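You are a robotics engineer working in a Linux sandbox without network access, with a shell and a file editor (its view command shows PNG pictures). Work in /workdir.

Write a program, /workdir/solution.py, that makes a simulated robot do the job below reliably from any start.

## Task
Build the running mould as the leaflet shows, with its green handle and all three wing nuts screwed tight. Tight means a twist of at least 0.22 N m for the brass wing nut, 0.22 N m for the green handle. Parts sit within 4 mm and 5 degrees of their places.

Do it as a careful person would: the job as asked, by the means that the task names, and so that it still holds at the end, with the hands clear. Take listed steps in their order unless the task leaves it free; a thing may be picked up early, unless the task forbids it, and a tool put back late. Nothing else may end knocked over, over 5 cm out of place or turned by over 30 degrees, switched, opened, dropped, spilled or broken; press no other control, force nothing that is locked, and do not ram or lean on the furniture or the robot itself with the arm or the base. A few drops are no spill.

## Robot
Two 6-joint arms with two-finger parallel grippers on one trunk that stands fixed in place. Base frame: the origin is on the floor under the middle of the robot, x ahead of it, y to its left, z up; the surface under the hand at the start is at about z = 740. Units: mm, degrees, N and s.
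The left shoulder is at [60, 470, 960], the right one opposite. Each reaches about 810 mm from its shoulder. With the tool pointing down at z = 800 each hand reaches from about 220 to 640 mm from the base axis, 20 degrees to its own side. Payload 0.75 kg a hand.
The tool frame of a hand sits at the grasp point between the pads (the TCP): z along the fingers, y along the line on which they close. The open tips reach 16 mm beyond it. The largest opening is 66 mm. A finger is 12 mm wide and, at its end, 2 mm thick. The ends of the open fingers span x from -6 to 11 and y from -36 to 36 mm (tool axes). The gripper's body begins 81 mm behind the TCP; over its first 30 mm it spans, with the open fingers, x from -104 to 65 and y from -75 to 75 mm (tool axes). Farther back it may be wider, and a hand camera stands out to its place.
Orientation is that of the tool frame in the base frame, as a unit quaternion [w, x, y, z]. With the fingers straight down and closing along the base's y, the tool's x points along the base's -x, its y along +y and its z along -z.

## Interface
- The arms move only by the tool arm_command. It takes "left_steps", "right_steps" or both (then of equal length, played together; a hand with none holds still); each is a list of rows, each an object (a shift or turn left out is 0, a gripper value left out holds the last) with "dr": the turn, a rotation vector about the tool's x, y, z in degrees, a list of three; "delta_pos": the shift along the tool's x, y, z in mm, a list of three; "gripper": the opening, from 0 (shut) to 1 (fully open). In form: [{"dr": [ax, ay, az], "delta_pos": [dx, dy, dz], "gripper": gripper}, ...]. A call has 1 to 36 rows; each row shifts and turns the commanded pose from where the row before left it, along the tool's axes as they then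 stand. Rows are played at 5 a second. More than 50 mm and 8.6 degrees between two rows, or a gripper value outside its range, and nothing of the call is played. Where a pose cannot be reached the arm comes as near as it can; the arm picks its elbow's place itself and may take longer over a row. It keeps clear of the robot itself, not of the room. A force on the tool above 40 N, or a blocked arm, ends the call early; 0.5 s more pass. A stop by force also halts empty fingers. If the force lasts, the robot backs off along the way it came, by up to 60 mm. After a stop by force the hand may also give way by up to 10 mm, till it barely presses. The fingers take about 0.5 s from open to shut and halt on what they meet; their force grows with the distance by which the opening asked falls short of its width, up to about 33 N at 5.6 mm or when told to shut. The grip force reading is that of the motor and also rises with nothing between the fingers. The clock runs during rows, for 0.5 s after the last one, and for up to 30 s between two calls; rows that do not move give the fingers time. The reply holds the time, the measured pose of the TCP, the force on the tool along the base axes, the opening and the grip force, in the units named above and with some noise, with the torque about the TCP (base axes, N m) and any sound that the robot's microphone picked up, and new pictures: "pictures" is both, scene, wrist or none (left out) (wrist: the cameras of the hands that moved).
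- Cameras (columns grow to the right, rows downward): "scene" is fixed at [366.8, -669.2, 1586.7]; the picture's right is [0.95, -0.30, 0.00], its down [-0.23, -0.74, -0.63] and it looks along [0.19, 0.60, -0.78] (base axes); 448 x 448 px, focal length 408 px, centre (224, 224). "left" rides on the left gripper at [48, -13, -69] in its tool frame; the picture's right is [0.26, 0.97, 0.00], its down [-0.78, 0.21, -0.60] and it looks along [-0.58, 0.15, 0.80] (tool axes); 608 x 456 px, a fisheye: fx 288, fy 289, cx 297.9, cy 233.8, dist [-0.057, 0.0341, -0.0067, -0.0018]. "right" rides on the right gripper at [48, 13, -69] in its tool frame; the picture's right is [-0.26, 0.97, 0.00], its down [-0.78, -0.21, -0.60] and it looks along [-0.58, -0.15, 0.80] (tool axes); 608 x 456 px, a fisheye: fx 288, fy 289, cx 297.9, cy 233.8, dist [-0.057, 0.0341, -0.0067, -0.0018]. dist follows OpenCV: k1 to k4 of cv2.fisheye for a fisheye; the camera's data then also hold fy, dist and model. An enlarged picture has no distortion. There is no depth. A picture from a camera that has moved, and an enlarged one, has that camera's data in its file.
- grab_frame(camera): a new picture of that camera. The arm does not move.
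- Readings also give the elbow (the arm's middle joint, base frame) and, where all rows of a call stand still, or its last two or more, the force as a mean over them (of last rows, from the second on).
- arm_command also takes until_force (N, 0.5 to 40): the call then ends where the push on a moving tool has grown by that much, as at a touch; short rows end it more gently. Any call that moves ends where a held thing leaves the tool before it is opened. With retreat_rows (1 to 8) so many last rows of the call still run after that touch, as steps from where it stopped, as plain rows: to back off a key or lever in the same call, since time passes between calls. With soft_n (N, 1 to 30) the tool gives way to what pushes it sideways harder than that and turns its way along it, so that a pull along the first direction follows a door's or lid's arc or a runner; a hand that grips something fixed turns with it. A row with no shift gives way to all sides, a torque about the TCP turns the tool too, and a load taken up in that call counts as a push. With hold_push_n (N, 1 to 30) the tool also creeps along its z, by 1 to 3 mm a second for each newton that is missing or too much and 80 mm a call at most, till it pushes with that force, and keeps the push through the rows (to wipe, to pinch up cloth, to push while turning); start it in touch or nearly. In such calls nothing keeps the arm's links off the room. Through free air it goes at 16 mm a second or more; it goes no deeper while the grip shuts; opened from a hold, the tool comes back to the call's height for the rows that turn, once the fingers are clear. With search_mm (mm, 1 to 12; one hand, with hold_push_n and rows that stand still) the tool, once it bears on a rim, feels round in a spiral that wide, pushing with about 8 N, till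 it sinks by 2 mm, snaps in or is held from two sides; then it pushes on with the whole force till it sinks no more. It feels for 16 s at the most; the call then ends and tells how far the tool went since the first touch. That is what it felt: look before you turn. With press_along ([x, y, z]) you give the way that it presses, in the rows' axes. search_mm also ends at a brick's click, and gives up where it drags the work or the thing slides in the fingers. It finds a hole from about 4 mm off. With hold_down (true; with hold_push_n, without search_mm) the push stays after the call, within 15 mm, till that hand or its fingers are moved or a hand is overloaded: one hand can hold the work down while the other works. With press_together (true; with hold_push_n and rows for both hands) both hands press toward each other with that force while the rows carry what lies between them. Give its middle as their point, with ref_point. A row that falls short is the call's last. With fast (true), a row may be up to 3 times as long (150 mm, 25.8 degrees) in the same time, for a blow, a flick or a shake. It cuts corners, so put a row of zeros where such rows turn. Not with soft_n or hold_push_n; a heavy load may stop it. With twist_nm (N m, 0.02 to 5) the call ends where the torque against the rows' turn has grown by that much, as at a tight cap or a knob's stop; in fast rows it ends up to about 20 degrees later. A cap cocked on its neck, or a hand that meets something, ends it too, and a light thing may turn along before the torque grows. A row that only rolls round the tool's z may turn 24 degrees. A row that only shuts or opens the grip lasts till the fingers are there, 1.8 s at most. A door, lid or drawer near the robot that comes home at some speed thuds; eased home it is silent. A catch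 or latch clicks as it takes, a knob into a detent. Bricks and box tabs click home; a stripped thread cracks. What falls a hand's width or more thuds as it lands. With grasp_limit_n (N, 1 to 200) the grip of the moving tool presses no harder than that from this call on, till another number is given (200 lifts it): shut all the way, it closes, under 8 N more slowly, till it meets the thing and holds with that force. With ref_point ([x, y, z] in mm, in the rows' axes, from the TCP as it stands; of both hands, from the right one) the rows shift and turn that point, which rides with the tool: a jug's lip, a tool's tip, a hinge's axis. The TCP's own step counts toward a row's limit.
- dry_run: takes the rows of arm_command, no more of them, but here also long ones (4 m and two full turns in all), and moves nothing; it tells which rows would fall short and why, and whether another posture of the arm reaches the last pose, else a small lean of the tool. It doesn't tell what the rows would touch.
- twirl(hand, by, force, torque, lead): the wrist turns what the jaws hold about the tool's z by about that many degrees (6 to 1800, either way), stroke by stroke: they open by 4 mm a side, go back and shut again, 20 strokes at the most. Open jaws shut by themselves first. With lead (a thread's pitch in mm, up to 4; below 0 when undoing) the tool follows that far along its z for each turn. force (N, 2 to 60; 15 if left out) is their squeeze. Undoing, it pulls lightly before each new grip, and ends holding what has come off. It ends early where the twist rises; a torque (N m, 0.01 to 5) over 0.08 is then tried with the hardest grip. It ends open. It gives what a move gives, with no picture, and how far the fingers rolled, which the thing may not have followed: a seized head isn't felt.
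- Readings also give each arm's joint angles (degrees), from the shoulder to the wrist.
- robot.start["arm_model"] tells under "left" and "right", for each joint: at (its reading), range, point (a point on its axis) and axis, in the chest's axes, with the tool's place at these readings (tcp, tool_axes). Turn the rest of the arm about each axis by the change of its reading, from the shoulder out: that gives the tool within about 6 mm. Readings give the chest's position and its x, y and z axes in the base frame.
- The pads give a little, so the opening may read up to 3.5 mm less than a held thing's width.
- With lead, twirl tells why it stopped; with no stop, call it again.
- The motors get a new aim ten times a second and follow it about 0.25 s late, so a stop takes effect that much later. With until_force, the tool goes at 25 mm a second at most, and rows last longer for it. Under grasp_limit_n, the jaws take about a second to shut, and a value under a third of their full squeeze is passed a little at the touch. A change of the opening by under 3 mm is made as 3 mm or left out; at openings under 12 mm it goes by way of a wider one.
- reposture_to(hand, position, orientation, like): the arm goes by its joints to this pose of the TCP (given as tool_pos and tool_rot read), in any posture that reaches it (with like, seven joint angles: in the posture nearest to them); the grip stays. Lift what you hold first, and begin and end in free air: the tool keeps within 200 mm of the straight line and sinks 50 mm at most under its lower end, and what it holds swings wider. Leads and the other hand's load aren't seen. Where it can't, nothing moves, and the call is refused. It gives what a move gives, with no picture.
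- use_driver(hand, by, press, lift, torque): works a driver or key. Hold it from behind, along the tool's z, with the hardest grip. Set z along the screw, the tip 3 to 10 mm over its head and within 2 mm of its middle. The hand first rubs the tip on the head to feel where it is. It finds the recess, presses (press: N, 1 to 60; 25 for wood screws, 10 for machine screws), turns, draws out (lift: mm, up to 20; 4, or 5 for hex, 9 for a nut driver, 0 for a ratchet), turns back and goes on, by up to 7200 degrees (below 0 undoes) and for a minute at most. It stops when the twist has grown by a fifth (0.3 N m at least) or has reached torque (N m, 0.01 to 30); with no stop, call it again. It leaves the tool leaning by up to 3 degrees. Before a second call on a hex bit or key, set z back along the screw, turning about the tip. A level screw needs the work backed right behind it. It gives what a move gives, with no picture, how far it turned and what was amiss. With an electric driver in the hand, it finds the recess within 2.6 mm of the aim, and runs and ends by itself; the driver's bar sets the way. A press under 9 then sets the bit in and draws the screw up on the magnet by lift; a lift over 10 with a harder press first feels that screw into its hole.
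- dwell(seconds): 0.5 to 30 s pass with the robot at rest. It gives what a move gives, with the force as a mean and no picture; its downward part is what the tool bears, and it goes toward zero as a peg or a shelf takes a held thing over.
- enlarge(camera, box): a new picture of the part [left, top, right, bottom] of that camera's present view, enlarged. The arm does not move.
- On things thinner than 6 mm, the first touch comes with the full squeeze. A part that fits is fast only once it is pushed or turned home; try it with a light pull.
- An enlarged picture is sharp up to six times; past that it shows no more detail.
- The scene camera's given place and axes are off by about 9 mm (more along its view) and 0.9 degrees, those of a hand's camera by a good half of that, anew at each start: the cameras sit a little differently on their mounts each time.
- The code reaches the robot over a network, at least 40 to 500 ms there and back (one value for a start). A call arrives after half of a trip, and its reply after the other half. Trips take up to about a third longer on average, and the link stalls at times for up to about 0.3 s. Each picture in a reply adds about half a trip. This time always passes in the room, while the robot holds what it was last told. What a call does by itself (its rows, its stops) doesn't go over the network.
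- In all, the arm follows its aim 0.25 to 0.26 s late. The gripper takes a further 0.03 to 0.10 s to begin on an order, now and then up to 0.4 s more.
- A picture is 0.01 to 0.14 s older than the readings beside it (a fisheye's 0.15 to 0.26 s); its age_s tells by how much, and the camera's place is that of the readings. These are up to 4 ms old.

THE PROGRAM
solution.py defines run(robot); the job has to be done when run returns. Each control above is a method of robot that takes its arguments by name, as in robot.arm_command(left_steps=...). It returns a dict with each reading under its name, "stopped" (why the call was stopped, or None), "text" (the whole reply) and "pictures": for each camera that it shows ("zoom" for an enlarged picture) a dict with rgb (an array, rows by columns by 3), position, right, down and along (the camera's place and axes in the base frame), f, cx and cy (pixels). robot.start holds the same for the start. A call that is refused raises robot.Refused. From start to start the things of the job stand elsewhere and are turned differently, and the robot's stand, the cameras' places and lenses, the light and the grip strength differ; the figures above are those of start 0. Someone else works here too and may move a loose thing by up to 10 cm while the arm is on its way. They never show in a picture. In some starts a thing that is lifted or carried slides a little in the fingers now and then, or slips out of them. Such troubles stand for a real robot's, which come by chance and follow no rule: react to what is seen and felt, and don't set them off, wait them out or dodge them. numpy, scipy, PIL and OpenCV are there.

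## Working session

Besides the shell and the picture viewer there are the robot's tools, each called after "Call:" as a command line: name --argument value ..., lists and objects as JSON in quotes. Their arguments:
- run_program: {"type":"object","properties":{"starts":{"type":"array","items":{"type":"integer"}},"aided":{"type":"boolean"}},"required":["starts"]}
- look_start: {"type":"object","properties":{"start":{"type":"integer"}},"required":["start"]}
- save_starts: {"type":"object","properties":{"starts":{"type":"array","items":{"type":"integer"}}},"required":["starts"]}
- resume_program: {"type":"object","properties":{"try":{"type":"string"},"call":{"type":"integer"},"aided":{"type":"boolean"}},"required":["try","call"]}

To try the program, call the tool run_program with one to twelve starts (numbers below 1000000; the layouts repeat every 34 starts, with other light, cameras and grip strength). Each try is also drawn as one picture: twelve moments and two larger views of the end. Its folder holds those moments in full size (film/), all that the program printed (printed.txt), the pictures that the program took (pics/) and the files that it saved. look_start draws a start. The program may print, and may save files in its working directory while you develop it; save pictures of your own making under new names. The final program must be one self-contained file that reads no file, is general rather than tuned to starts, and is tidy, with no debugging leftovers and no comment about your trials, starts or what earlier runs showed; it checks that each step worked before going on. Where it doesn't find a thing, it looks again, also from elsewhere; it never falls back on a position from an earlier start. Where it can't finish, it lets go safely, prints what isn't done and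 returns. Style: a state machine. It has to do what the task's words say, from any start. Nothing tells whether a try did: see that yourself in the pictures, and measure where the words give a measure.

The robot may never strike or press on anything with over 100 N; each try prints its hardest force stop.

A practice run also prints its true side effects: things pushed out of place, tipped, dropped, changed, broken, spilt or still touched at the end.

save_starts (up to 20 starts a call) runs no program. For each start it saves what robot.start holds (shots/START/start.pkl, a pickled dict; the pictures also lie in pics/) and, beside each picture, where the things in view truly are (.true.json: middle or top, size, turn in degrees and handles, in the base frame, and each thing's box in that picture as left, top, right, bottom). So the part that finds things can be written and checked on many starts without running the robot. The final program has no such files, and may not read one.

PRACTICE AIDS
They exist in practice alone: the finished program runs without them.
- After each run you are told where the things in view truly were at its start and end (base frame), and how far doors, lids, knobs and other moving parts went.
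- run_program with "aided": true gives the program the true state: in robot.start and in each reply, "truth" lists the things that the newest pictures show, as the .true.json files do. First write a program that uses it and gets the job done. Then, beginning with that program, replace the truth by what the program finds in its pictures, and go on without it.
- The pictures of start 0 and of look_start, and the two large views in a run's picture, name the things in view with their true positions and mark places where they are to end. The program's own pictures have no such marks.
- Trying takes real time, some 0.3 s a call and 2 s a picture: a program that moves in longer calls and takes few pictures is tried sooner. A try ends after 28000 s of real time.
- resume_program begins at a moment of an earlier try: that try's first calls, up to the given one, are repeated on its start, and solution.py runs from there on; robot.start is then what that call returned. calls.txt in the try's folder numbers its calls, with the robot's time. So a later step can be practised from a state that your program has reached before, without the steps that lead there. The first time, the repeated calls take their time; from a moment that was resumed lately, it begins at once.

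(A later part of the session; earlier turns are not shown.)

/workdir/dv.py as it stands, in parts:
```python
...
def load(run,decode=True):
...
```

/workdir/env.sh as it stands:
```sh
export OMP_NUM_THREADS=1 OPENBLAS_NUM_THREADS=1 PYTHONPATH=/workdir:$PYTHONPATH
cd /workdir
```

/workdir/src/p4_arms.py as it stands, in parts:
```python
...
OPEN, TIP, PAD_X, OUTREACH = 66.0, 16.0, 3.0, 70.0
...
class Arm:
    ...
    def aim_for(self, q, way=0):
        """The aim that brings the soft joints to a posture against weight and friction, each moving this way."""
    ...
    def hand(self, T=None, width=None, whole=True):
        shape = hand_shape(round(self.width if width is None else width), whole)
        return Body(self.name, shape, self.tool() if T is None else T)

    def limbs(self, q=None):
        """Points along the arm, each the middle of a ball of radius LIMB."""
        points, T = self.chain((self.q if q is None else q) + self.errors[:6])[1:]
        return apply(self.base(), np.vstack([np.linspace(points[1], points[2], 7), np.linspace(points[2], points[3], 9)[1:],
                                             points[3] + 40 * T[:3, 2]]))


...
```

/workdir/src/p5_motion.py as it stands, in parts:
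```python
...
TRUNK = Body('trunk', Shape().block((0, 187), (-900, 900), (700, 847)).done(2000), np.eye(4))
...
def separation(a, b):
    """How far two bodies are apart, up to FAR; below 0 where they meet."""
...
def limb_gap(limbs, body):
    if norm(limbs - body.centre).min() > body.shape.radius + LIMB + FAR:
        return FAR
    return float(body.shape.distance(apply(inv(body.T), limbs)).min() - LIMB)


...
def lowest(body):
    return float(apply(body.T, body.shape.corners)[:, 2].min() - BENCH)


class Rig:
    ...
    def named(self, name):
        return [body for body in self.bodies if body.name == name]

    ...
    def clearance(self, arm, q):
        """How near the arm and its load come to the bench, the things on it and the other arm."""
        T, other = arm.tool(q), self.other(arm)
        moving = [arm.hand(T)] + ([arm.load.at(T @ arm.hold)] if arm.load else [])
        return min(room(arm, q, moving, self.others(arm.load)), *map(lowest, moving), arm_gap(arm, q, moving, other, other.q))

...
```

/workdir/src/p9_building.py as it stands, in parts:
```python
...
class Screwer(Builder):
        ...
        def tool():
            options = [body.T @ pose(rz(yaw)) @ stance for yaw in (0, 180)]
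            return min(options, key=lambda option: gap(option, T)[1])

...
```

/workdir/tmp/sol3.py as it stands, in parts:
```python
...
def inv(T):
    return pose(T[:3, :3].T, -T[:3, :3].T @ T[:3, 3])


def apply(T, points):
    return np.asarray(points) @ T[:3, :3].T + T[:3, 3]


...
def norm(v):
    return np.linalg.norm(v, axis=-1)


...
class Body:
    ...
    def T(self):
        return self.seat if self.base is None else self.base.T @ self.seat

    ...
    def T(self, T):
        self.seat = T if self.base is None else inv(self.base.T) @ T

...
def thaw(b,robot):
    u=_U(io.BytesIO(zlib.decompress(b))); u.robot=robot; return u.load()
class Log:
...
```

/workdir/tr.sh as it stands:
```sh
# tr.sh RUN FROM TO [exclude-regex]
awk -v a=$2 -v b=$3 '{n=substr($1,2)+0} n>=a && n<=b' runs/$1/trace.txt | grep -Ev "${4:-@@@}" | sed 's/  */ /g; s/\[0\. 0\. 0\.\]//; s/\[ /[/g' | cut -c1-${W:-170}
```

```bash
. /workdir/env.sh; cd /workdir; cat src/p9_*.py
```

```text
# ---------------------------------------------------------------- building the mould

FEELERS = np.vstack([np.zeros((2, 3)), circle(0.9, 5)[[0, 2, 4, 1, 3]], circle(1.7, 5)[[1, 3, 0, 2, 4]], circle(2.5, 4)[[1, 3, 0, 2]]])
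SWINGS = (0, 0, 1, -1, 0, 2, -2, 1, -1, 0, 3, -3, 0, 0, 0, 0)
TIPPED = 4.0
RIDGE = np.mgrid[-9:10:18, 60:151:10, 73:74].reshape(3, -1).T
Gate = collections.namedtuple('Gate', 'height points lean', defaults=[np.zeros(3)])


def gates(state, flipped):
    """The heights above its seat at which these points of a part may catch, and the way to lean it past."""
    far = (-89 if flipped else 89) * X
    return {State.STOCK: [Gate(61, [[0, 0, 18]]), Gate(21.5, [[0, 25, 18]])],
            State.TEMPLATE: [Gate(32.7, [[0, 132, 70]]), Gate(14, [[0, 20, 56]], -X), Gate(8.9, [[0, 0, 70]])],
            State.LOW_BRACE: [Gate(30.7, [far]), Gate(19, [-far])], State.HIGH_BRACE: [Gate(19, [far, -far])]}[state]


def feelers(gate, pivot):
    """Small moves with which a part feels its way past a gate; it swings about the pivot once that sits on a stud."""
    points = np.array(gate.points)
    if pivot is None:
        return [shifted(turned(np.eye(4), rz(0.4 * swing), points.mean(0)), off) for off, swing in zip(FEELERS, SWINGS)]
    return [shifted(turned(np.eye(4), rz(np.degrees(swing / norm((points[0] - pivot)[:2]))), pivot), (1 + index % 3) * gate.lean)
            for index, swing in enumerate(SWINGS[:12])]


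class Builder(Handler):
    """Puts the parts on the slipper's studs."""

    @property
    def slipper(self):
        return self.named('slipper')[0]

    def stud(self, name):
        return apply(levelled(self.named(STUDS[name].part)[0].T, BENCH), STUDS[name].top)

    def seats(self, state):
        """Where the part of a step belongs, as the mould now stands."""
        part, stud, nominal = PLACES[state]
        if part == 'template':
            return levelled(self.named('stock')[0].T, BENCH)[None]
        if part == 'brace':
            return brace_seats(self.stud(stud), self.stud('stock'), BENCH + nominal[0, 2, 3])
        if part in SCREWS:
            return seats(self.stud(stud)[:2], BENCH + nominal[0, 2, 3], ANY_WAY)
        return levelled(self.slipper.T, BENCH) @ nominal

    def mount(self, body, T):
        body.T = T
        body.mount(self.slipper)

    def track(self, views, aloft=False):
        """Fits the slipper and what is mounted on it to new pictures, if these show enough of it."""
        slipper, before = self.slipper, levelled(self.slipper.T, BENCH)
        riders = {body: body.seat for body in self.bodies if body.base is slipper}
        loose = {body: slack([0.4, 0.4, 0.2], [0.2, 0.2, 1], pivot=body.T[:3, 3] - body.centre) for body in riders}
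        loose[slipper] = slack([4, 4, 4], [2, 2, 3]) if aloft else slack([4, 4, 0.3], [0.2, 0.2, 3])

        def reset(T):
            slipper.T = T
            for body, seat in riders.items():
                body.seat = seat

        def attempt(T):
            reset(T)
            scores = np.array(list(fit(views, loose, self.others(*loose)).values()))
            return scores.prod(1).sum() / (scores[:, 1].sum() + 5), scores[:, 1].sum()

        score, count = attempt(before)
        if count < 40:
            trace(self, 'track: too little', count)
            return reset(before)
        if score < 0.55:
            pivot = views[0].arm.tool(views[0].q)[:3, 3]
            starts = [shifted(turned(before, rz(yaw), pivot), by) for yaw in (0, -4, 4) for by in [0, *circle(5, 5)]]
            starts += [turned(before, rz(yaw), pivot) for yaw in range(-8, -41, -5)]
            score, count = attempt(max(starts, key=attempt))
        if score < SEEN:
            reset(before)
            raise Lost(slipper, 'is not where it was')
        swinging = [body for body in self.named('stock') + self.named('template') if body in riders]
        if swinging and max(view.sees(apply(swinging[-1].T, RIDGE), self.bodies).mean() for view in views) > 0.4:
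            riders.update({body: seats(CENTRE_STUD, 0, [np.clip(azimuth(swinging[-1].seat[:3, 0]), -2, 2)])[0] for body in swinging})
        trace(self, 'track', score, int(count), difference(slipper.T, before)[[0, 1, 2, 5]], *[f'stock yaw {azimuth(s[:3, 0]):.2f}' for b, s in riders.items() if b.name == 'stock'])
        reset(slipper.T)

    def watch(self, arm, quiet=False):
        self.quiet = quiet
        view = self.glance(arm)
        self.track([view])
        self.quiet = False
        return view

    def height(self, body, T, points):
        """How far the highest of these points of a body lies above its place at T."""
        return (apply(body.T, points) - apply(T, points))[:, 2].max()

    def feed(self, arm, goal, points, floor, step=2.5):
        """Lowers the load in short steps till these points of it are down to floor above their goal.

        It ends early where the load stands on something or tips in the fingers. Returns the height that is left.
        """
        stalls, left, hold = 0, self.height(arm.load, goal(), points), arm.hold
        while left > floor and stalls < 2 and gap(hold, arm.hold)[1] < TIPPED:
            down = 3.5 if stalls else np.clip((left - floor) / 1.5, 2.5, step)
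            self.follow(arm, [self.posture(arm, shifted(goal(), (left - down) * Z) @ inv(arm.hold))], 0.1)
            self.watch(arm, True)
            before, left = left, self.height(arm.load, goal(), points)
            stalls = stalls + 1 if before - left < 1 else 0
            trace(self, 'feed', *(apply(inv(goal()) @ arm.load.T, points) - points).round(1), f'tip {gap(hold, arm.hold)[1]:.1f}')
        return left

    def lower(self, arm, state, way):
        """Lets the load down over its studs, this way round. The template starts aside, so that its plate misses the stock."""
        body, passes, met = arm.load, gates(state, way), np.zeros((0, 3))
        first, aside = passes[0].height, 4.0 * (state is State.TEMPLATE)

        def seat():
            return self.seats(state)[way]

        def above(height, off=0.0):
            return seat() @ pose(None, [off, 0, height]) @ inv(arm.hold)

        self.reach(arm, seat() @ pose(None, OVERHEAD[body.name]) @ inv(arm.hold))
        self.watch(arm)
        if aside:
            self.line(arm, above(OVERHEAD[body.name][2], aside))
            self.feed(arm, lambda: seat() @ pose(None, aside * X), passes[0].points, first + 14, 10)
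        self.place(arm, above(first + 8), speed=30)
        self.watch(arm)
        for gate in passes:
            moves, met = feelers(gate, met[0] if len(met) else None), np.vstack([met, gate.points])
            self.feed(arm, lambda: seat() @ moves[0], met, gate.height + 5, 5)
            for move in moves:
                if self.feed(arm, lambda: seat() @ move, met, gate.height - 4) < gate.height - 3:
                    break
                self.line(arm, above(gate.height + 3), 20)
                self.watch(arm)
            else:
                raise Setback(f'the {body.name} does not go over its studs')
        if self.feed(arm, seat, met, -3, 4) > 2.5:
            raise Setback(f'the {body.name} does not go home')
        self.let_go(arm)
        self.mount(body, seat())
        self.watch(arm)

    def overview(self, count):
        """So many pictures of the whole mould from different sides."""
        views = self.look_round(self.slipper.at(self.slipper.T @ pose(None, 50 * Y + 20 * Z)), count, 250)
        self.track(views)
        return views

    @property
    def skew(self):
        """By how many degrees the stock was last seen to stand askew in the slipper."""
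        return azimuth(self.named('stock')[0].seat[:3, 0])


# ---------------------------------------------------------------- screwing

PITCH, ROLL, WIDE, PULL, HOLD = 1.25, 160.0, 56.0, 7.0, 16.0
SEATED, BITING, ENOUGH, TIGHT = 0.07, 0.27, 0.55, 0.66
SQUARE, STOCK_FOOT = 0.3, 155.0
Twist = collections.namedtuple('Twist', 'push short behind deeper opening sweep strokes')
TWISTS = dict(nut=Twist(3, -9, 80, 2, 22, 110, 1), handle=Twist(12, 0.7, 0, 0, 0, 140, 5))


class Screwer(Builder):
    """Turns the handle and the wing nuts on; the other hand holds the mould down for the last twist."""

    def upright(self, arm, point, roll):
        """A pose for the load upright at a point, with the wrist rolled about so far clockwise."""
        outward = (point - arm.shoulder) * [1, 1, 0]
        T = frame(-Z, np.cross(Z, outward), point) @ pose(rz(roll)) @ arm.hold
        return pose(levelled(T, 0)[:3, :3], point)

    def roll(self, arm, by, rate=100.0, **options):
        """Turns only the wrist, clockwise by so many degrees, at so many a second."""
        count = max(int(np.ceil(abs(by) / rate * 5)), 1)
        aims = [arm.aim + np.eye(6)[5] * arm.side * by * share for share in np.linspace(0, 1, count + 1)[1:]]
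        return self.play(arm, aims + aims[-1:], **options)

    def on_stud(self, body, stud):
        return pose(levelled(body.T, 0)[:3, :3], [*self.stud(stud)[:2], body.T[2, 3]])

    def holds(self, arm, stud):
        """Pulls lightly at the load; tells whether the stud comes along with it."""
        start = arm.tool()
        self.line(arm, shifted(start, PULL * Z), 20)
        self.track([self.glance(arm)], True)
        apart = arm.load.T[2, 3] - apply(self.named(STUDS[stud].part)[0].T, STUDS[stud].top)[2]
        trace(self, 'pull', apart, arm.tool()[2, 3] - start[2, 3], self.slipper.T[2, 3] - BENCH, rvec(self.slipper.T)[:2])
        self.line(arm, start, 15)
        self.watch(arm)
        return apart < 0.5

    def start_thread(self, arm, stud):
        """Sets the load on a stud, turns it till its thread has taken, and opens the fingers."""
        body, foot = arm.load, np.zeros((1, 3))

        def at(height, roll, off=0):
            return self.upright(arm, self.stud(stud) + off + height * Z, roll)

        def winding(height, first, last, off):
            return [self.posture(arm, at(height, roll, off) @ inv(arm.hold)) for roll in np.linspace(first, last, 17)[1:]]

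        def takes(rest, path):
            try:
                arm.push = TWISTS[body.name].push
                self.follow(arm, path, relax=False)
                self.lean(arm, 0)
                self.watch(arm)
                trace(self, 'thread', rest, self.height(body, at(0, ROLL), foot), arm.q[5], arm.width)
                return self.height(body, at(0, ROLL), foot) < min(rest - 0.7, -2.1) or self.holds(arm, stud)
            except Setback as setback:
                if arm.side * arm.q[5] < 60 - ROLL or not arm.load:
                    raise
                arm.load = None
                raise Lost(body, f'was left on its stud: {setback}') from setback

        self.reach(arm, at(25, -ROLL) @ inv(arm.hold))
        self.watch(arm)
        for off in FEELERS[:8]:
            if angle_between(arm.hold[:3, 2], -Z) > TIPPED:
                raise Setback(f'the {body.name} has tipped in the fingers')
            self.place(arm, at(5, -ROLL, off) @ inv(arm.hold), 1.0, 30)
            self.watch(arm)
            rest = self.feed(arm, lambda: at(0, -ROLL, off), foot, -4)
            if rest < 0.1 and norm((body.T[:3, 3] - self.stud(stud))[:2]) < 2:
                if takes(rest, winding(rest - 3.5, -ROLL, ROLL, off)):
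                    self.grip(arm, WIDE)
                    arm.load = None
                    return self.mount(body, self.on_stud(body, stud))
                self.follow(arm, winding(1, ROLL, -ROLL, off))
            self.line(arm, shifted(arm.tool(), (7 - rest) * Z), 20)
            self.watch(arm)
        raise Setback(f'the thread of the {body.name} does not take')

    def sight(self, arm, body, stud):
        """Sees how far a screw on its stud has turned and sunk."""
        view = self.watch(arm)
        starts = [self.on_stud(body, stud) @ pose(rz(yaw)) for yaw in range(0, 180, 20 if body.name == 'nut' else 180)]
        before = body.T
        score = best_fit([view], body, self.others(body), starts, slack([0.5, 0.5, 1.5], [0.5, 0.5, 15]))
        trace(self, 'sight', body.name, score, 'height', body.T[2, 3] - self.stud(stud)[2], 'yaw', azimuth(body.seat[:3, 0]), difference(body.T, before)[[0, 1, 2, 5]])
        if score < SEEN:
            body.mount(None)
            raise Lost(body, 'is not on its stud')
        self.mount(body, self.on_stud(body, stud))

    def stances(self, arm, body, stud, behind, sweep):
        """Tool poses round a screw with the fingers so far behind its wings, from which the wrist can sweep on."""
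        T = self.on_stud(body, stud)
        tools = np.array([T @ pose(rz(behind + yaw)) @ GRASPS[body.name][0].T for yaw in range(0, 360, 180 if body.name == 'nut' else 15)])
        rolls = arm.side * arm.postures(tools)[:, 5]
        return [tools[i] for i in np.argsort(rolls) if -ROLL - 6 < rolls[i] < ROLL + 6 - sweep]

    def hover(self, arm, T):
        """Brings the open fingers above a tool pose at a screw."""
        self.back_off(arm)
        self.grip(arm, WIDE)
        self.reach(arm, shifted(T, RISE * Z))

    def straddle(self, arm, body, stud, T):
        """Stands the open fingers round a screw in this pose, corrected by a look at the screw."""
        stance = inv(body.T) @ T

        def tool():
            options = [body.T @ pose(rz(yaw)) @ stance for yaw in (0, 180)]
            return min(options, key=lambda option: gap(option, T)[1])

        if arm.tool()[2, 3] > T[2, 3] + 15:
            self.sight(arm, body, stud)
            self.line(arm, tool(), 35)
        else:
            self.roll(arm, arm.side * (self.posture(arm, T)[5] - arm.q[5]))
        self.sight(arm, body, stud)
        if self.settle(arm, tool(), 0.9, 4) > 4:
            raise Setback(f'the fingers do not get round the {body.name}')

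    def clasp(self, body, stud, liking):
        """Grips a screw on its stud in the stance that is most to this liking; returns the arm."""
        arm = min(self.arms, key=lambda arm: upright_strain(arm, body.centre[None] + 15 * Z)[0] + ramp(norm(arm.tool()[:3, 3] - body.centre), 50, 100))
        stances = self.stances(arm, body, stud, 0, 0)
        if not stances:
            raise Lost(self.slipper, 'is out of reach')
        T = max(stances, key=liking) if liking else stances[0]
        if arm.adrift or gap(arm.tool(), T)[0] > 10:
            self.hover(arm, T)
        self.straddle(arm, body, stud, T)
        self.grip(arm, 0)
        return arm

    def release(self, arm, body, start):
        """Lets go of a screw that has turned with the wrist from this angle on."""
        rolled = arm.side * (arm.q[5] - start)
        trace(self, 'stroke', start, rolled, arm.twist, arm.width)
        self.mount(body, shifted(body.T @ pose(rz(-rolled)), -rolled / 360 * PITCH * Z))
        self.lean(arm, 0)
        self.grip(arm, WIDE)

    def run_down(self, body, stud, seat):
        """Turns a nut down till it meets its seat at this height, the handle till just short of it.

        The hand bears down meanwhile, so that the thread does not lift the mould.
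        """
        floor = seat + TWISTS[body.name].short
        for _ in range(14):
            if body.T[2, 3] < floor + 0.15:
                return
            arm, stopped = self.clasp(body, stud, None), False
            self.lean(arm, TWISTS[body.name].push)
            start, height = arm.q[5], body.T[2, 3]
            try:
                self.roll(arm, np.clip((height - floor) / PITCH * 360, 0, ROLL - arm.side * start), 45 if height < seat + 2.3 else 100, twist_nm=SEATED)
            except Stopped as stop:
                stopped = True
                if 'torque' not in str(stop):
                    raise
            self.release(arm, body, start)
            if stopped:
                self.back_off(arm)
                if body.T[2, 3] < seat + 1.2:
                    return
        raise Setback(f'the {body.name} does not come down on its seat')

    def square(self, handle):
        """Shifts the mould by its loose handle, so that the stock swings square on its far foot; the braces need that."""
        arm = self.clasp(handle, 'centre', lambda T: -T[:3, 0] @ self.slipper.T[:3, 1])
        for _ in range(5):
            self.watch(arm)
            if abs(self.skew) < SQUARE:
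                break
            self.line(arm, shifted(arm.tool(), -np.radians(self.skew) * STOCK_FOOT * self.slipper.T[:3, 0]), 15)
        self.grip(arm, WIDE)

    def prop(self, state, worker, postures):
        """The cost and the pose with which the other hand best holds the mould, clear of the worker's postures."""
        arm, tools, best = self.other(worker), levelled(self.slipper.T, BENCH) @ props(state), (np.inf, None)
        for cost, T in sorted(zip(strain(arm, tools, True), tools), key=lambda option: option[0]):
            for back in (0, RISE):
                above = backed(shifted(T, 12 * Z), back, True)
                q, hand = arm.postures(above), [arm.hand(above, 0)]
                free = room(arm, q, hand, self.bodies) if cost < best[0] and np.isfinite(q).all() else 0
                apart = min(arm_gap(arm, q, hand, worker, posture) for posture in postures) if free > 4 else 0
                cost += ramp(free, 11, 4) + ramp(apart, 40, 15) if apart > 15 else np.inf
            best = min(best, (cost, T), key=lambda option: option[0])
        return best

    def hold_down(self, arm, T):
        self.grip(arm, 0)
        self.go(arm, self.posture(arm, backed(shifted(T, 12 * Z), RISE, True)))
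        self.press(arm, T, HOLD)

    def team(self, state, body):
        """The cost, the arm and the pose for the last twist of a screw, and the pose in which the other hand holds the mould."""
        twist, stud, options = TWISTS[body.name], PLACES[state].stud, []
        for arm in self.arms:
            for T in self.stances(arm, body, stud, twist.behind, twist.sweep)[::1 if body.name == 'nut' else 4]:
                swept = arm.postures(np.array([T @ pose(rz(roll)) for roll in np.linspace(0, twist.sweep, 4)] + [shifted(T, RISE * Z)]))
                cost = upright_strain(arm, T[None, :3, 3])[0]
                if np.isfinite(swept).all() and all(cost + 0.5 < option[0] for option in options):
                    holding, prop = self.prop(state, arm, swept)
                    options.append((cost + holding, arm, shifted(T, -twist.deeper * Z), prop))
        return min(options, key=lambda option: option[0], default=(np.inf, None, None, None))

    def wrench(self, state, body, undo=False):
        """Twists a screw tight, or slackens it, while the mould is held: the handle in the grip, a nut by the sides of its wings."""
        twist, stud, (cost, arm, T, prop) = TWISTS[body.name], PLACES[state].stud, self.team(state, body)
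        if not np.isfinite(cost):
            raise Setback('no hand can hold the mould')
        T, most, hard = T @ pose(rz(twist.sweep * undo)), 0.0, 0
        self.hover(arm, T)
        self.hold_down(self.other(arm), prop)
        for _ in range(2 if undo else twist.strokes):
            self.straddle(arm, body, stud, T)
            self.grip(arm, twist.opening)
            self.lean(arm, twist.push * (not twist.opening))
            start = arm.q[5]
            while most < TIGHT and hard < 18 and abs(arm.q[5] - start) < twist.sweep - 8:
                self.roll(arm, -22 if undo else 4 if arm.twist > BITING else 10, 25)
                most, hard = max(most, arm.twist), hard + (arm.twist > BITING)
                trace(self, 'twist', arm.side * (arm.q[5] - start), arm.twist, arm.width)
            self.release(arm, body, start)
            if most > ENOUGH or hard == 18:
                break
        self.sight(arm, body, stud)
        self.back_off(arm)
        self.back_off(self.other(arm))
        if not undo and most < ENOUGH:
            raise Setback(f'the {body.name} is not tight yet')
```

```bash
. /workdir/env.sh; cd /workdir; cat src/p9z*.py src/dev1.py src/go.py; cat fresh.sh mk.py
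```

```text
# ---------------------------------------------------------------- the job

THINGS = dict(leaflet=1, stock=1, slipper=1, brace=2, template=1, rest=1, handle=1, nut=3)
PATIENCE, AWKWARD, ASKEW = 8, 4.5, 0.8


class Job(Screwer):
    """The state machine: a state for each step of the leaflet, and one that deals with setbacks."""

    def __init__(self, robot):
        super().__init__(robot)
        self.site = self.trouble = None
        self.parts, self.finished, self.setbacks = {}, set(), collections.Counter()

    def run(self):
        handlers = {State.SURVEY: self.look_about, State.PREPARE: self.prepare, State.SLIPPER: self.set_slipper,
                    State.CHECK: self.check, State.RECOVER: self.recover, State.GIVE_UP: self.give_up}
        handlers.update({state: functools.partial(self.screw_on if place.part in SCREWS else self.put_on, state)
                         for state, place in PLACES.items() if place.stud})
        state = self.pending()
        while state is not State.DONE:
            try:
                trace(self, '==', state.name)
                state = handlers[state]()
            except Exception as trouble:
                print(f'{state.name}: {trouble}')
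                trace(self, blame(trouble))
                self.trouble = trouble
                self.setbacks[self.pending()] += 1
                if state is State.GIVE_UP:
                    return
                state = State.RECOVER if self.setbacks[self.pending()] < PATIENCE else State.GIVE_UP

    def pending(self):
        return next(state for state in State if state not in self.finished)

    def finish(self, state):
        self.finished.add(state)
        return self.pending()

    def part(self, state):
        """The part for a step: of like parts, the one in a hand, or else by the shortest ways."""
        if state in self.parts and self.parts[state].base:
            return self.parts[state]
        name = PLACES[state].part
        steps = [s for s, place in PLACES.items() if place.part == name and not (s in self.parts and self.parts[s].base)]
        loose, held = [body for body in self.named(name) if not body.base], [arm.load for arm in self.arms]

        def cost(order):
            ways = [norm(body.centre - (self.site @ PLACES[s].seats[0])[:3, 3]) ** 2 for s, body in zip(steps, order)]
            return order[0] not in held, sum(ways)

        self.parts.update(zip(steps, min(itertools.permutations(loose), key=cost)))
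        return self.parts[state]

    def look_about(self):
        """Calibrates the arms and finds all things; what is missing is sought again from other postures."""
        self.bodies, views = [], self.survey(10.0 * bool(self.setbacks))
        if not calibrate(self.arms, views):
            raise Setback('the pictures of the bench do not agree')
        self.bench = bench_outline(views)
        for again in (False, True):
            for name, count in THINGS.items():
                if len(self.named(name)) < count:
                    self.bodies += find(views, name, LEAFLET_AREA if name == 'leaflet' else WORK_AREA, self.bench, self.bodies,
                                        count - len(self.named(name)))
            missing = [name for name, count in THINGS.items() if len(self.named(name)) < count]
            trace(self, *[f'{b.name[:4]} {b.score:.2f}' for b in self.bodies], missing)
            if missing and not again:
                views += self.survey(10.0)
        if set(missing) - {'leaflet'}:
            raise Setback(f'not found: {", ".join(missing)}')
        return self.finish(State.SURVEY)

    def prepare(self):
        """Chooses where to build, and clears that site."""
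        if self.site is None:
            self.site = self.best_site()
            trace(self, 'site', self.site[:2, 3], azimuth(self.site[:3, 0]), gap(self.site, self.slipper.T))
        self.make_room(False)
        return self.finish(State.PREPARE)

    def best_site(self):
        """The site that does best in a rehearsal, of those that look about as good at first sight."""
        options = []
        for site, rough in zip(*sites(self, self.slipper)):
            if all(rough + 16 < cost for cost, _ in options):
                options.append((rough + self.rehearse(site), site))
                trace(self, 'site?', site[:2, 3], azimuth(site[:3, 0]), rough, options[-1][0] - rough)
        return min(options, key=lambda option: option[0])[1]

    def rehearse(self, site):
        """What it would cost to bring the large parts to a site and to tighten the screws there."""
        stage, cost, mould = copy.copy(self), 0.0, ghosts(site)
        fixtures = [body for body in self.bodies if body.name not in GRASPS]
        gone = [body for body in self.others(*fixtures) if min(separation(body, ghost) for ghost in mould[:2]) < ELBOW_ROOM]
        for index, (state, place) in enumerate(PLACES.items()):
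            if place.part in SCREWS:
                stage.bodies, screw = fixtures + mould[:index + 1], mould[index]
                cost += min(2 * max(stage.team(state, screw.at(screw.T @ pose(rz(yaw))))[0] for yaw in (0, 60, 120)), 2 * DEAD_END)
            elif place.part != 'brace':
                body = self.named(place.part)[0]
                cost += min(Plan(self, body, site @ place.seats, 0.0, mould[:index], gone=gone).total, DEAD_END)
                gone.append(body)
        return cost

    def make_room(self, foresee):
        """Puts aside the parts that lie on the site and, with foresight, those that the mould would bar the way to."""
        self.reserved = ghosts(self.site)
        states = [state for state, place in PLACES.items() if place.stud and state not in self.finished]
        for state in states * 2:
            body, standing = self.part(state), ghosts(self.site, state)
            task, held = (body, self.site @ PLACES[state].seats, 0.0, standing), any(arm.load is body for arm in self.arms)
            if body.base:
                continue
            if foresee and not held and not self.failures[body] and picking_cost(self, body, self.others(body)) > AWKWARD and best_slide(self, body):
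                self.slide(body)
            move = held or min(separation(body, ghost) for ghost in standing[:2]) < ELBOW_ROOM - 6
            if foresee and not move:
                gone = [self.part(earlier) for earlier in states[:states.index(state)]]
                move = Plan(self, *task, aside=True).total + 0.7 < min(Plan(self, *task, gone=gone).total, DEAD_END)
            if move:
                self.put_aside(*task)

    def put_aside(self, body, goals, costs, standing):
        step = self.bring(body, goals, costs, standing, True)
        self.put(step.arm, step.T)

    def set_slipper(self):
        if (np.array(gap(self.site, self.slipper.T)) > (12, 5)).any():
            step = self.bring(self.slipper, [self.site])
            self.put(step.arm, step.T)
        self.site = levelled(self.slipper.T, BENCH)
        self.make_room(True)
        return self.finish(State.SLIPPER)

    def put_on(self, state):
        body = self.part(state)
        if not body.base:
            step = self.bring(body, self.seats(state))
            self.lower(step.arm, state, int(np.argmin([gap(seat, step.T)[1] for seat in self.seats(state)])))
        return self.finish(state)

    def screw_on(self, state):
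        body, stud = self.part(state), PLACES[state].stud
        if not body.base:
            self.start_thread(self.bring(body, self.seats(state)).arm, stud)
        self.run_down(body, stud, self.seats(state)[0, 2, 3])
        if state is State.HANDLE:
            self.clamp(body)
        else:
            self.wrench(state, body)
        return self.finish(state)

    def clamp(self, handle):
        """Tightens the handle, and does so anew if it has clamped the stock askew."""
        for attempt in range(4):
            if attempt:
                self.wrench(State.HANDLE, handle, undo=True)
            self.square(handle)
            self.wrench(State.HANDLE, handle)
            self.overview(2)
            if abs(self.skew) < ASKEW + 0.1 * attempt:
                return

    def check(self):
        """Looks the mould over from several sides and takes the hands away."""
        views = self.overview(3)
        for state, body in self.parts.items():
            twin = body.at(body.T)
            score = refine(views, twin, self.others(body), loose=slack(2, 2))
            trace(self, state.name, score, difference(twin.T, body.T))
            if score < SEEN or norm(twin.centre - body.centre) > 4:
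                print(f'The {state.name.lower().replace("_", " ")} was not seen in its place at the end.')
        for arm in self.arms:
            self.park(arm)
        print('All steps are done.')
        return State.DONE

    def free_hands(self, anyhow):
        for arm in self.arms:
            if arm.load and arm.width < 0.5 * arm.grasp.width:
                self.dropped(arm)
            if not arm.load and arm.width > 3 and self.clearance(arm, arm.q) < 15:
                self.grip(arm, arm.width + 16)
        for arm in sorted(self.arms, key=lambda arm: bool(arm.load)):
            self.back_off(arm)
        for arm in self.arms:
            if arm.load:
                self.unload(arm, anyhow)

    def try_place(self, views, body):
        """Mounts a lost part if the views show it in its place or on its stud."""
        state = self.pending()
        if self.parts.get(state) is not body or body.base:
            return
        self.track(nearest_views(views, self.slipper, self.others(self.slipper), 4))
        places, screw = self.seats(state), body.name in SCREWS
        twin = body.at(shifted(places[0], 3 * screw * Z))
        known = self.others(body)
        score = best_fit(nearest_views(views, twin, known, 4), twin, known, shifted(places, 3 * screw * Z), slack([1, 1, 3], [1, 1, 15]))
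        off = twin.T[:3, 3] - places[0, :3, 3]
        trace(self, 'in place?', score, off)
        if score > 0.5 and norm(off[:2]) < 3 and off[2] < (7.5 if screw else 2.5):
            self.mount(body, twin.T)

    def recover(self):
        """Frees the hands and looks again where everything is."""
        count, lost = self.setbacks[self.pending()], getattr(self.trouble, 'body', None)
        self.free_hands(count > 2)
        if State.SURVEY in self.finished:
            views, loose = self.survey(10.0 * (count > 1)), self.others(*(arm.load for arm in self.arms))
            if lost in loose:
                views += self.look_round(lost, 3, 200 + lost.shape.radius)
                self.try_place(views, lost)
            if lost in self.review(views, loose):
                raise Lost(lost, 'is nowhere to be seen')
        return self.pending()

    def give_up(self):
        """Says what is not done, puts down what is held and takes the hands away."""
        print('Not done:', ', '.join(state.name.lower().replace('_', ' ') for state in PLACES if state not in self.finished))
        try:
            self.free_hands(True)
        finally:
            for arm in self.arms:
                self.park(arm)
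        return State.DONE


def run(robot):
    Job(robot).run()
import pickle, time, io, base64, zlib
np.set_printoptions(precision=2,suppress=True,linewidth=170)
class _P(pickle.Pickler):
    def persistent_id(s,o):
        if isinstance(o,type) and globals().get(o.__name__) is o and o.__module__==Arm.__module__: return ('g',o.__name__)
        if isinstance(o,Log): return ('robot',0)
        if isinstance(o,(View,Exception)): return ('view',0)
        if isinstance(o,np.ndarray) and o.ndim==3 and o.dtype==np.uint8: return ('img',o.shape)
        if isinstance(o,Shape):
            for k,v in SHAPES.items():
                if v is o: return ('shape',k)
class _U(pickle.Unpickler):
    def persistent_load(s,p): return Exception if p[1] in ('Lost','Stuck') else globals()[p[1]] if p[0]=='g' else s.robot if p[0]=='robot' else None if p[0]=='view' else np.broadcast_to(np.uint8(0),p[1]) if p[0]=='img' else SHAPES[p[1]]
def freeze(o):
    f=io.BytesIO(); _P(f).dump(o); return zlib.compress(f.getvalue())
def thaw(b,robot):
    u=_U(io.BytesIO(zlib.decompress(b))); u.robot=robot; return u.load()
class Log:
    def __init__(s,robot,n=0):
        s.r=robot; s.n=n; s.Refused=robot.Refused; s.start=robot.start; s.rig=None; s.add('start',{},robot.start,None)
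    def add(s,name,kw,r,state):
        d={k:v for k,v in r.items() if k not in('pictures','text')}; d['_before']=state
        d['text']=r.get('text')
        d['pictures']={c:{k:(v if k!='rgb' else cv2.imencode('.png',v)[1]) for k,v in p.items()} for c,p in (r.get('pictures') or {}).items()}
        with open('log.pkl','ab') as f: pickle.dump((s.n,name,kw,d),f)
        s.n+=1; s.last=r
    def __getattr__(s,name):
        def f(**kw):
            state=freeze(s.rig) if s.rig else None
            r=getattr(s.r,name)(**kw); s.add(name,kw,r,state)
            for a in s.rig.arms if s.rig else []:
                if a.name+'_steps' in kw or kw.get('hand')==a.name: a.was=(a.aim,a.sent,bool(r.get('stopped')))
            return r
        return f
def restore(robot,cls=None):
    robot=Log(robot,CALL); rig=thaw(base64.b64decode(STATE),robot); robot.rig=rig
    if cls: rig.__class__=cls
    for a in rig.arms:
        a.read(robot.start); a.push=getattr(a,'push',0.0); a.illusion=getattr(a,'illusion',np.zeros(3)); rig.failures=getattr(rig,'failures',collections.Counter())
        if not hasattr(a,'sent'): a.told(a.aim); a.adrift=True
        elif a.adrift and hasattr(a,'was'): a.aim,a.sent,a.adrift=a.was
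    return rig
def say(rig,*a):
    with open('trace.txt','a') as f: print(f'[{rig.robot.n-1}]',*a,file=f)
def finish(rig): rig.robot.dwell(seconds=0.5)
def trace(rig,*a):
    if 'last' in getattr(rig.robot,'__dict__',{}) and not getattr(rig,'quiet',0): say(rig,*[f'{x:.2f}' if isinstance(x,float) else x for x in a])
def show(steps): return ' '.join(f"{s.arm.name[0]}{'SGDA'[s.kind]}({s.T[0,3]:.0f},{s.T[1,3]:.0f}|t{angle_between((s.T@s.grasp.T)[:3,2],-Z):.0f})" for s in steps)
def blame(e):
    import traceback
    tb=traceback.extract_tb(e.__traceback__)
    s=type(e).__name__+' '+'>'.join(f'{f.name}:{f.lineno}' for f in tb[1:])
    if not isinstance(e,Setback): print(s); raise e
    return s+' : '+str(e)
PATIENCE=3
def run(robot):
    if 'CALL' in globals():
        rig=restore(robot,Job)
        for k,v in dict(site=None,trouble=None,parts={},finished={State.SURVEY},setbacks=collections.Counter()).items(): rig.__dict__.setdefault(k,v)
    else:
        robot=Log(robot); rig=Job(robot); robot.rig=rig
    rig.run(); finish(rig)
cd /workdir; cat src/p[1-9]*.py src/dev1.py src/go.py > solution.py
"""python mk.py exp.py RUN CALL : builds solution.py that resumes with the state after that call"""
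from lib import *
exp,run,call=sys.argv[1],sys.argv[2],int(sys.argv[3])
L=dv.load(run,False)
nxt=[d for d in L if d['_n']==call+1 and d.get('_before')]
if nxt: st=nxt[0]['_before']
if nxt and int(run[:3])<25 and call!=70:
    rig=thaw(st,Log.__new__(Log)); base=[r for r in RUNS if r.split('_')[1]==run.split('_')[1]][0]
    for a,e in zip(rig.arms,pickle.load(open(f'runs/{base}/cal.pkl','rb'))[0]): a.errors=e
    st=freeze(rig)
if call==70 or not nxt:
    assert call==70
    rig=rig_of(run)
    st=freeze(rig)
src=''.join(open(f).read() for f in sorted(glob.glob('src/p[1-9]*.py')))+open('src/dev1.py').read()
open('solution.py','w').write(src+f'CALL={call}\nSTATE={base64.b64encode(st)!r}\n'+''.join(open(f).read() for f in exp.split(',')))
print(len(st),'bytes of state')
```

```bash
. /workdir/env.sh; cd /workdir; cat lib.py t_tr.py t_j.py; cat sv.py; ls runs/043_start1 | head; sed -n 1,60p dv.py
```

```text
import sys,pickle,glob,json,time
sys.path.insert(0,'/workdir')
import dv
for f in sorted(glob.glob('/workdir/src/p[1-9]*.py')): exec(compile(open(f).read(),f,'exec'))
def draw(v,bodies,col=(255,255,0),k=2,hide=None):
    im=cv2.resize(dv.bright(v.rgb),None,fx=k,fy=k,interpolation=cv2.INTER_CUBIC)
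    for b in bodies:
        i,sh,e=edge_points(v,b,hide or bodies,5/k)
        for u in (v.project(apply(b.T,e[:,0]+sh[:,None]*(e[:,1]-e[:,0])))+0.5)*k-0.5: cv2.circle(im,tuple((u*8).round().astype(int)),4,col,-1,cv2.LINE_AA,3)
    return im
def survey_of(run):
    L=dv.load(run); arms={h:Arm(h,L[0]) for h in('left','right')}; E,VT=pickle.load(open(f'/workdir/runs/{run}/cal.pkl','rb'))
    for a,e in zip(arms.values(),E): a.errors=e
    V=[]
    for d,(h,q,T) in zip([d for d in L if d['_name']=='grab_frame'],VT):
        a=arms[h]; v=View(d['pictures'][h],T,[a.hand(T@inv(a.eye()),66,False)]); v.arm,v.q,v.width=a,q,66; V.append(v)
    return list(arms.values()),V,L
NAMES={'mould slipper':'slipper','mould stock':'stock','zinc template':'template','red brace':'brace','green handle':'handle','brass wing nut':'nut','template rest':'rest','leaflet':'leaflet'}
def truth_of(L):
    out=[]
    for d in L:
        for t in d.get('truth') or []:
            if not any(t['name']==o['name'] and norm(np.subtract(t['centre'],o['centre']))<8 for o in out): out.append(t)
    return out
RUNS=sorted(r.split('/')[-1] for r in glob.glob('/workdir/runs/009_*')+glob.glob('/workdir/runs/010_*')+glob.glob('/workdir/runs/017_*')+glob.glob('/workdir/runs/018_*'))
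RUNS.sort(key=lambda r:int(r.split('start')[1]))
exec(open('/workdir/src/dev1.py').read())
def state_at(L,n):
    """the rig as it was before call n"""
    return thaw([d for d in L if d['_n']==n][0]['_before'],None)
def view_at(L,n):
    d=[d for d in L if d['_n']==n][0]; rig=thaw(d['_before'],None); h=d['_kw']['camera']; arm=[a for a in rig.arms if a.name==h][0]
    if 'left_tool_pos' in d: arm.read(d)
    if d['_name']=='grab_frame':
        p=d['pictures'][h]; q=arm.q; v=View(p,arm.camera(q),[arm.hand(arm.tool(q),whole=False),rig.other(arm).hand()])
    else:
        p=d['pictures']['zoom']; q=arm.q; v=View(p,arm.camera(q)@inv(arm.chain(q)[2]@arm.mount)@picture_pose(p),[arm.hand(arm.tool(q),whole=False),rig.other(arm).hand()])
    v.arm,v.q,v.width=arm,q,arm.width
    return v,rig
def rig_of(run):
    import os
    f=f'/workdir/tmp/rig_{run}.pkl'
    if not os.path.exists(f):
        A,V,L=survey_of(run); rig=Builder.__new__(Builder); rig.robot=Log.__new__(Log); rig.arms=A; rig.random=np.random.default_rng(0)
        rig.bodies=[Body(n,SHAPES[n],T) for n,T in pickle.load(open(f'/workdir/tmp/det_{run}.pkl','rb'))]
        rig.bench=bench_outline(V); rig.reserved=[]
        for a in A: a.read(L[70]); a.told(a.aim_for(a.q)); a.adrift=True
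        open(f,'wb').write(freeze(rig))
    rig=thaw(open(f,'rb').read(),Log.__new__(Log)); rig.failures=collections.Counter()
    return rig
"""python t_tr.py RUN name a-b : changes of a thing's truth"""
import sys,dv,numpy as np
L=dv.load(sys.argv[1],False); a,b=map(int,sys.argv[3].split('-')); last=None; seen=None
for d in L:
    if a<=d['_n']<=b:
        t=[(*x['centre'],x['yaw'],x.get('tilt')) for x in d.get('truth') or [] if sys.argv[2] in x['name']]
        if len(sys.argv)>4: t=[x for x in t if np.hypot(x[0]-float(sys.argv[4]),x[1]-float(sys.argv[5]))<60]
        if t and t!=last: print(d['_n'],'(last seen',seen,')',t); last=t
        if t: seen=d['_n']
        if 'sound' in d and d['sound']: print(d['_n'],'sound',d['sound'])
from lib import *
run=sys.argv[1]; a,b=map(int,sys.argv[2].split('-')); side=int(sys.argv[3])
L=dv.load(run,False); prev=None
for i,d in enumerate(L[:-1]):
    if a<=d['_n']<=b and d['_name']=='arm_command' and L[i+1].get('_before'):
        rig=thaw(L[i+1]['_before'],Log.__new__(Log)); arm=rig.arms[side]; rows=d['_kw'].get(arm.name+'_steps')
        if not rows or len(rows)<2: continue
        print(d['_n'],len(rows),'q',arm.q,'dq',arm.q-prev if prev is not None else '', 'aim-rest',arm.aim-arm.aim_for(arm.q),'p',arm.tool()[:3,3],'F',d[arm.name+'_force'])
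        prev=arm.q
"""python sv.py RUN n1 n2 ... : draws the views of these calls with the state that followed"""
from lib import *
run=sys.argv[1]; L=dv.load(run); ims=[]; ns=[int(n) for n in sys.argv[2:] if n[0]!='-']; raw='-r' in sys.argv
for n in ns:
    v,rig=view_at(L,n)
    later=[d for d in L if d['_n']==n+1]
    if later: rig=thaw(later[0]['_before'],None)
    for a in rig.arms:
        if a.load: a.load.T=a.tool(v.q if a.name==v.arm.name else None)@a.hold
    im=draw(v,[] if raw else [b for b in rig.bodies if b.name!='leaflet'],k=2)
    if v.lens is not None and '-f' not in sys.argv: im=im[150:850,250:950]
    ims.append(cv2.resize(im,(700,int(700*im.shape[0]/im.shape[1])),interpolation=cv2.INTER_AREA))
dv.save('tmp/a.png',ims,2 if len(ims)<5 else 3,1.0 if len(ims)<5 else 0.72,ns)
calls.txt
film
film.png
log.pkl
pics
printed.txt
solution.py
trace.txt
import sys,pickle,glob,cv2,numpy as np
sys.path.insert(0,'/workdir/src')
np.set_printoptions(precision=2,suppress=True,linewidth=170)
def load(run,decode=True):
    out=[]
    with open(f'/workdir/runs/{run}/log.pkl','rb') as f:
        while True:
            try: n,name,kw,d=pickle.load(f)
            except EOFError: break
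            if decode:
                for p in d.get('pictures',{}).values(): p['rgb']=cv2.imdecode(p['rgb'],1)
            d['_name']=name; d['_kw']=kw; d['_n']=n; out.append(d)
    return out
def save(path,ims,cols=3,scale=1.0,labels=None):
    ims=[cv2.resize(i,None,fx=scale,fy=scale,interpolation=cv2.INTER_AREA if scale<1 else cv2.INTER_CUBIC) for i in ims]
    ims=[i if i.ndim==3 else np.dstack([i]*3) for i in ims]
    h=max(i.shape[0] for i in ims); w=max(i.shape[1] for i in ims); rows=-(-len(ims)//cols)
    M=np.zeros((h*rows,w*min(cols,len(ims)),3),np.uint8)
    for k,i in enumerate(ims):
        y,x=k//cols*h,k%cols*w; M[y:y+i.shape[0],x:x+i.shape[1]]=i
        if labels: cv2.putText(M,str(labels[k]),(x+3,y+14),0,0.45,(255,255,0),1)
    cv2.imwrite(path,M[...,::-1])
def bright(im,g=0.7): return (255*(im/255.)**g).astype(np.uint8)
from kin0 import *
def pin(p,P):
    c=(P-p['position'])@np.array([p['right'],p['down'],p['along']]).T
    return np.stack([p['f']*c[...,0]/c[...,2]+p['cx'],p['f']*c[...,1]/c[...,2]+p['cy']],-1)
def rect(p,T,o,a,b,ra,rb,s=5,proj=None,step=10):
    A,B=np.meshgrid(np.arange(ra[0],ra[1],1/s),np.arange(rb[1],rb[0],-1/s))
    P=np.array(o)+A[...,None]*np.array(a)+B[...,None]*np.array(b); P=P@T[:3,:3].T+T[:3,3]
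    u=(proj or pin)(p,P).astype(np.float32)-0.5
    im=bright(cv2.remap(p['rgb'],u[...,0],u[...,1],cv2.INTER_CUBIC)); ov=im.copy()
    for x in range(int(np.ceil(ra[0]/step))*step,int(ra[1]),step):
        X=int((x-ra[0])*s); cv2.line(ov,(X,0),(X,9999),(255,255,255),1); cv2.putText(im,str(x),(X-8,10),0,0.35,(255,255,0))
    for y in range(int(np.ceil(rb[0]/step))*step,int(rb[1]),step):
        Y=int((rb[1]-y)*s); cv2.line(ov,(0,Y),(9999,Y),(255,255,255),1); cv2.putText(im,str(y),(0,Y+4),0,0.35,(255,255,0))
    return cv2.addWeighted(im,0.8,ov,0.2,0)
def pnp(p,obj,img):
    K=np.array([[p['f'],0,p['cx']],[0,p['f'],p['cy']],[0,0,1]])
    ok,r,t=cv2.solvePnP(np.array(obj,float),np.array(img,float),K,None,flags=cv2.SOLVEPNP_SQPNP)
    return campose(p)@pose(cv2.Rodrigues(r)[0],t.ravel())
def back(p,u,z):
    d=np.array([p['right'],p['down'],p['along']]).T@[(u[0]-p['cx'])/p['f'],(u[1]-p['cy'])/p['f'],1]
    return p['position']+d*(z-p['position'][2])/d[2]
```

```bash
. /workdir/env.sh; cd /workdir; cat tsim.py tall.sh; bash tr.sh 043_start1 1995 2012
```

```text
"""kinematic dry run of the planning on the surveyed layouts"""
from lib import *
class Sim(Job):
    def pick(s,arm,body,grasp): arm.load,arm.hold,arm.grasp=body,inv(grasp.T),grasp; s.log+='p'
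    def put(s,arm,T): arm.load.T=T; arm.load=None; s.log+='d'
    def hand_over(s,giver,T,taker,grasp): b=giver.load; b.T=T; giver.load=None; taker.load,taker.hold,taker.grasp=b,inv(grasp.T),grasp; s.log+='H'
    def bring(s,body,goals,costs=0.0,ghosts=(),aside=False):
        P=Plan(s,body,goals,costs,ghosts,aside)
        if not P.steps: s.slide(body); P=Plan(s,body,goals,costs,ghosts,aside)
        s.log+=f' {body.name[:2]}{"~" if aside else ""}{P.total:.0f}'
        if V: print(body.name,aside,round(P.total,1),show(P.steps))
        if not P.steps: raise Stuck(body)
        step=P.steps[-1]; s.log+=''.join('p-dH'[x.kind] for x in P.steps[:-1]).replace('dp','d').replace('HH','H')[1:]
        step.arm.load,step.arm.hold,step.arm.grasp=body,inv(step.grasp.T),step.grasp
        return step
    def put(s,arm,T): arm.load.T=T; arm.load=None
    def lower(s,arm,state,way): b=arm.load; arm.load=None; s.mount(b,s.seats(state)[way]); s.log+=arm.name[0]
    def start_thread(s,arm,stud): b=arm.load; arm.load=None; s.mount(b,pose(rz(s.random.uniform(0,360)),s.stud(stud)-7*Z)); s.log+=arm.name[0]
    def slide(s,body):
        w=best_slide(s,body)
        if not w: raise Stuck(body)
        c=picking_cost(s,body,s.others(body)); body.T=shifted(body.T,w[2]); s.log+=f' SLIDE-{body.name[:2]}({c:.1f}>{picking_cost(s,body,s.others(body)):.1f},{norm(w[2]):.0f})'
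    def run_down(s,*a): pass
    def wrench(s,state,body,undo=False):
        c,arm,T,prop=s.team(state,body); s.log+=f'[{c:.1f}]'; return True
    def clamp(s,h): s.wrench(State.HANDLE,h)
V='-v' in sys.argv
def trace(rig,*a):
    if a[0]=='site?': rig.log+=f'<{a[1][0]:.0f},{a[1][1]:.0f},{a[2]:.0f}:{a[3]:.0f}+{a[4]:.0f}>'
for run in RUNS:
    n=int(run.split('start')[1])
    if not eval(sys.argv[1]): continue
    t=time.time(); rig=rig_of(run); rig.__class__=Sim; rig.__dict__.update(site=None,trouble=None,parts={},finished={State.SURVEY},setbacks=collections.Counter(),log='')
    for a in rig.arms: a.push=0.0
    try:
        rig.prepare(); rig.set_slipper(); rig.log+=' |'
        for st,p in PLACES.items():
            if p.stud: (rig.screw_on if p.part in SCREWS else rig.put_on)(st)
    except Setback as e:
        rig.log+=f' !!! {e}'
        if p.part=='nut':
            b=rig.part(st); P=Plan(rig,b,rig.seats(st)); print(st,b.T[:3,3],b.T[2,2],rig.seats(st)[0,:3,3])
            for k in (0,1): print(k,[f'{P.cost[k,P.kind==kind].min():.1f}' for kind in range(4)],len(P.checked), [round(float(tightness(rig.arms[k],T@GRASPS['nut'][0].T,58,rig.others(b))),1) for T in rig.seats(st)])
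    print(n,f'{time.time()-t:.0f}s',rig.site[:2,3].round(),round(azimuth(rig.site[:3,0])),rig.log,flush=True)
. /workdir/env.sh
(timeout 1500 python tsim.py "n%2==0 and ${1:-True}" > tmp/s1 2>&1 & timeout 1500 python tsim.py "n%2==1 and ${1:-True}" > tmp/s2 2>&1; wait); cat tmp/s1 tmp/s2 | sort -n
[1995] confirm nut 0.70 [-0.16 0.18 0.7 0.25 3.28 -0.16]
[1995] nut rS(302,-309|t1) rA(413,-51|t36) lA(413,-51|t56) lG(196,92|t0)
[1999] confirm nut 0.72 [-0.3 0.43 -0.41 0.32 -2.17 0.47]
[2005] confirm nut 0.67 [-0.04 -0.21 0.04 0.83 0.33 -0.04]
[2009] Lost screw_on:2520>bring:1973>pick:1882 : the nut could not be reached: the fingers met something
[2009] == RECOVER
```

```bash
. /workdir/env.sh; cd /workdir; cat > t_e.py <<'EOF'
from lib import *
run=sys.argv[1]; L=dv.load(run,False)
for n in map(int,sys.argv[2:]):
    rig=thaw(L[n+1]['_before'],Log.__new__(Log)); d=L[n]
    arm=min(rig.arms,key=lambda a:a.tool()[2,3]); nut=min(rig.named('nut'),key=lambda b:norm(b.centre-arm.tool()[:3,3]))
    rel=inv(nut.T)@arm.tool(); h=arm.hand(whole=False)
    tips=apply(h.T,h.shape.corners[h.shape.corners[:,2]==TIP])
    print(n,arm.name,'w',arm.width,'q',arm.q,'aim-rest',arm.aim-arm.aim_for(arm.q),'F',d.get(arm.name+'_force'))
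    print('   sep',round(separation(h,nut),1),'low',round(lowest(arm.hand()),1),'room',round(rig.clearance(arm,arm.q),1),'nut z',nut.T[:3,2],'tool in nut',rel[:3,3],rel[:3,2],'tips',apply(inv(nut.T),tips).reshape(2,-1,3).mean(1).ravel())
    print('   seps',[(b.name,round(separation(arm.hand(),b)),round(limb_gap(arm.limbs(),b))) for b in rig.bodies+[TRUNK] if min(separation(arm.hand(),b),limb_gap(arm.limbs(),b))<30])
EOF
timeout 200 python t_e.py 043_start1 2003 2006 2007 2008 2100 2102 2195
```

```text
2003 right w 28.3 q [ 34.    15.19 133.47   0.53  28.79 -27.39] aim-rest [-0.37  0.53 -0.09 -1.54  0.39  0.6 ] F [1.4, -0.9, -1.1]
   sep 7.8 low 21.1 room 7.8 nut z [ 0.85 -0.53  0.01] tool in nut [ 7.09 30.53  1.79] [ 0.02 -1.   -0.01] tips [  4.29  14.38  16.67   4.48  14.58 -13.33]
   seps [('nut', 8, 40)]
2006 right w 28.3 q [ 33.6   17.69 133.76   2.81  26.08 -29.59] aim-rest [-0.67  0.65 -0.14 -2.02  0.05  0.57] F [-0.7, -0.7, -0.6]
   sep -0.2 low 7.6 room -0.2 nut z [ 0.85 -0.53  0.  ] tool in nut [ 7.03 16.99 -0.5 ] [ 0.02 -1.   -0.01] tips [  4.15   0.79  14.3    4.43   1.11 -15.69]
   seps [('nut', 0, 40)]
2007 right w 28.3 q [ 33.29  17.82 133.71   2.81  25.9  -29.79] aim-rest [-0.36  0.53 -0.09 -2.02  0.23  0.77] F [0.4, 0.1, -1.0]
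   sep 0.9 low 7.1 room 0.9 nut z [ 0.85 -0.53  0.  ] tool in nut [ 6.91 16.5   1.25] [ 0.02 -1.   -0.01] tips [  4.03   0.3   16.06   4.36   0.59 -13.94]
   seps [('nut', 1, 40)]
2008 right w 28.3 q [ 33.28  17.81 133.69   2.81  25.91 -29.79] aim-rest [-0.36  0.54 -0.07 -2.01  0.23  0.77] F [-0.7, -0.8, -1.4]
   sep 0.8 low 7.2 room 0.8 nut z [ 0.85 -0.53  0.  ] tool in nut [ 7.07 16.57  1.34] [ 0.02 -1.   -0.01] tips [  4.19   0.38  16.15   4.52   0.67 -13.84]
   seps [('nut', 1, 40)]
2100 right w 28.3 q [ 33.45  24.   122.58   1.19  46.11 153.66] aim-rest [-0.42  0.82 -0.58 -1.57  0.33  0.65] F [-3.0, -1.5, 0.0]
   sep 1.1 low 6.0 room 1.1 nut z [ 0.82 -0.57 -0.09] tool in nut [-1.79 16.6  -1.16] [ 0.02 -1.   -0.01] tips [  1.46   0.85 -16.36   1.47   0.46  13.64]
   seps [('nut', 1, 40)]
2102 right w 28.3 q [ 33.38  24.1  122.4    1.21  46.21 153.62] aim-rest [-0.35  0.72 -0.41 -1.59  0.23  0.69] F [-1.8, -1.5, -0.3]
   sep 0.9 low 5.9 room 0.9 nut z [ 0.82 -0.57 -0.09] tool in nut [-1.27 16.69 -0.6 ] [ 0.02 -1.   -0.01] tips [  2.     0.95 -15.82   1.98   0.54  14.18]
   seps [('nut', 1, 40)]
2195 right w 28.3 q [ 34.18  18.58 131.89   1.09  28.   -27.42] aim-rest [-0.39  0.67 -0.   -2.21  0.43  1.09] F [0.9, 0.3, -1.5]
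   sep 2.5 low 7.9 room 2.5 nut z [ 0.85 -0.53  0.01] tool in nut [ 4.1  19.23  1.24] [ 0.28 -0.96 -0.01] tips [  5.68   2.86  16.07   5.82   3.2  -13.93]
   seps [('nut', 2, 40)]
```

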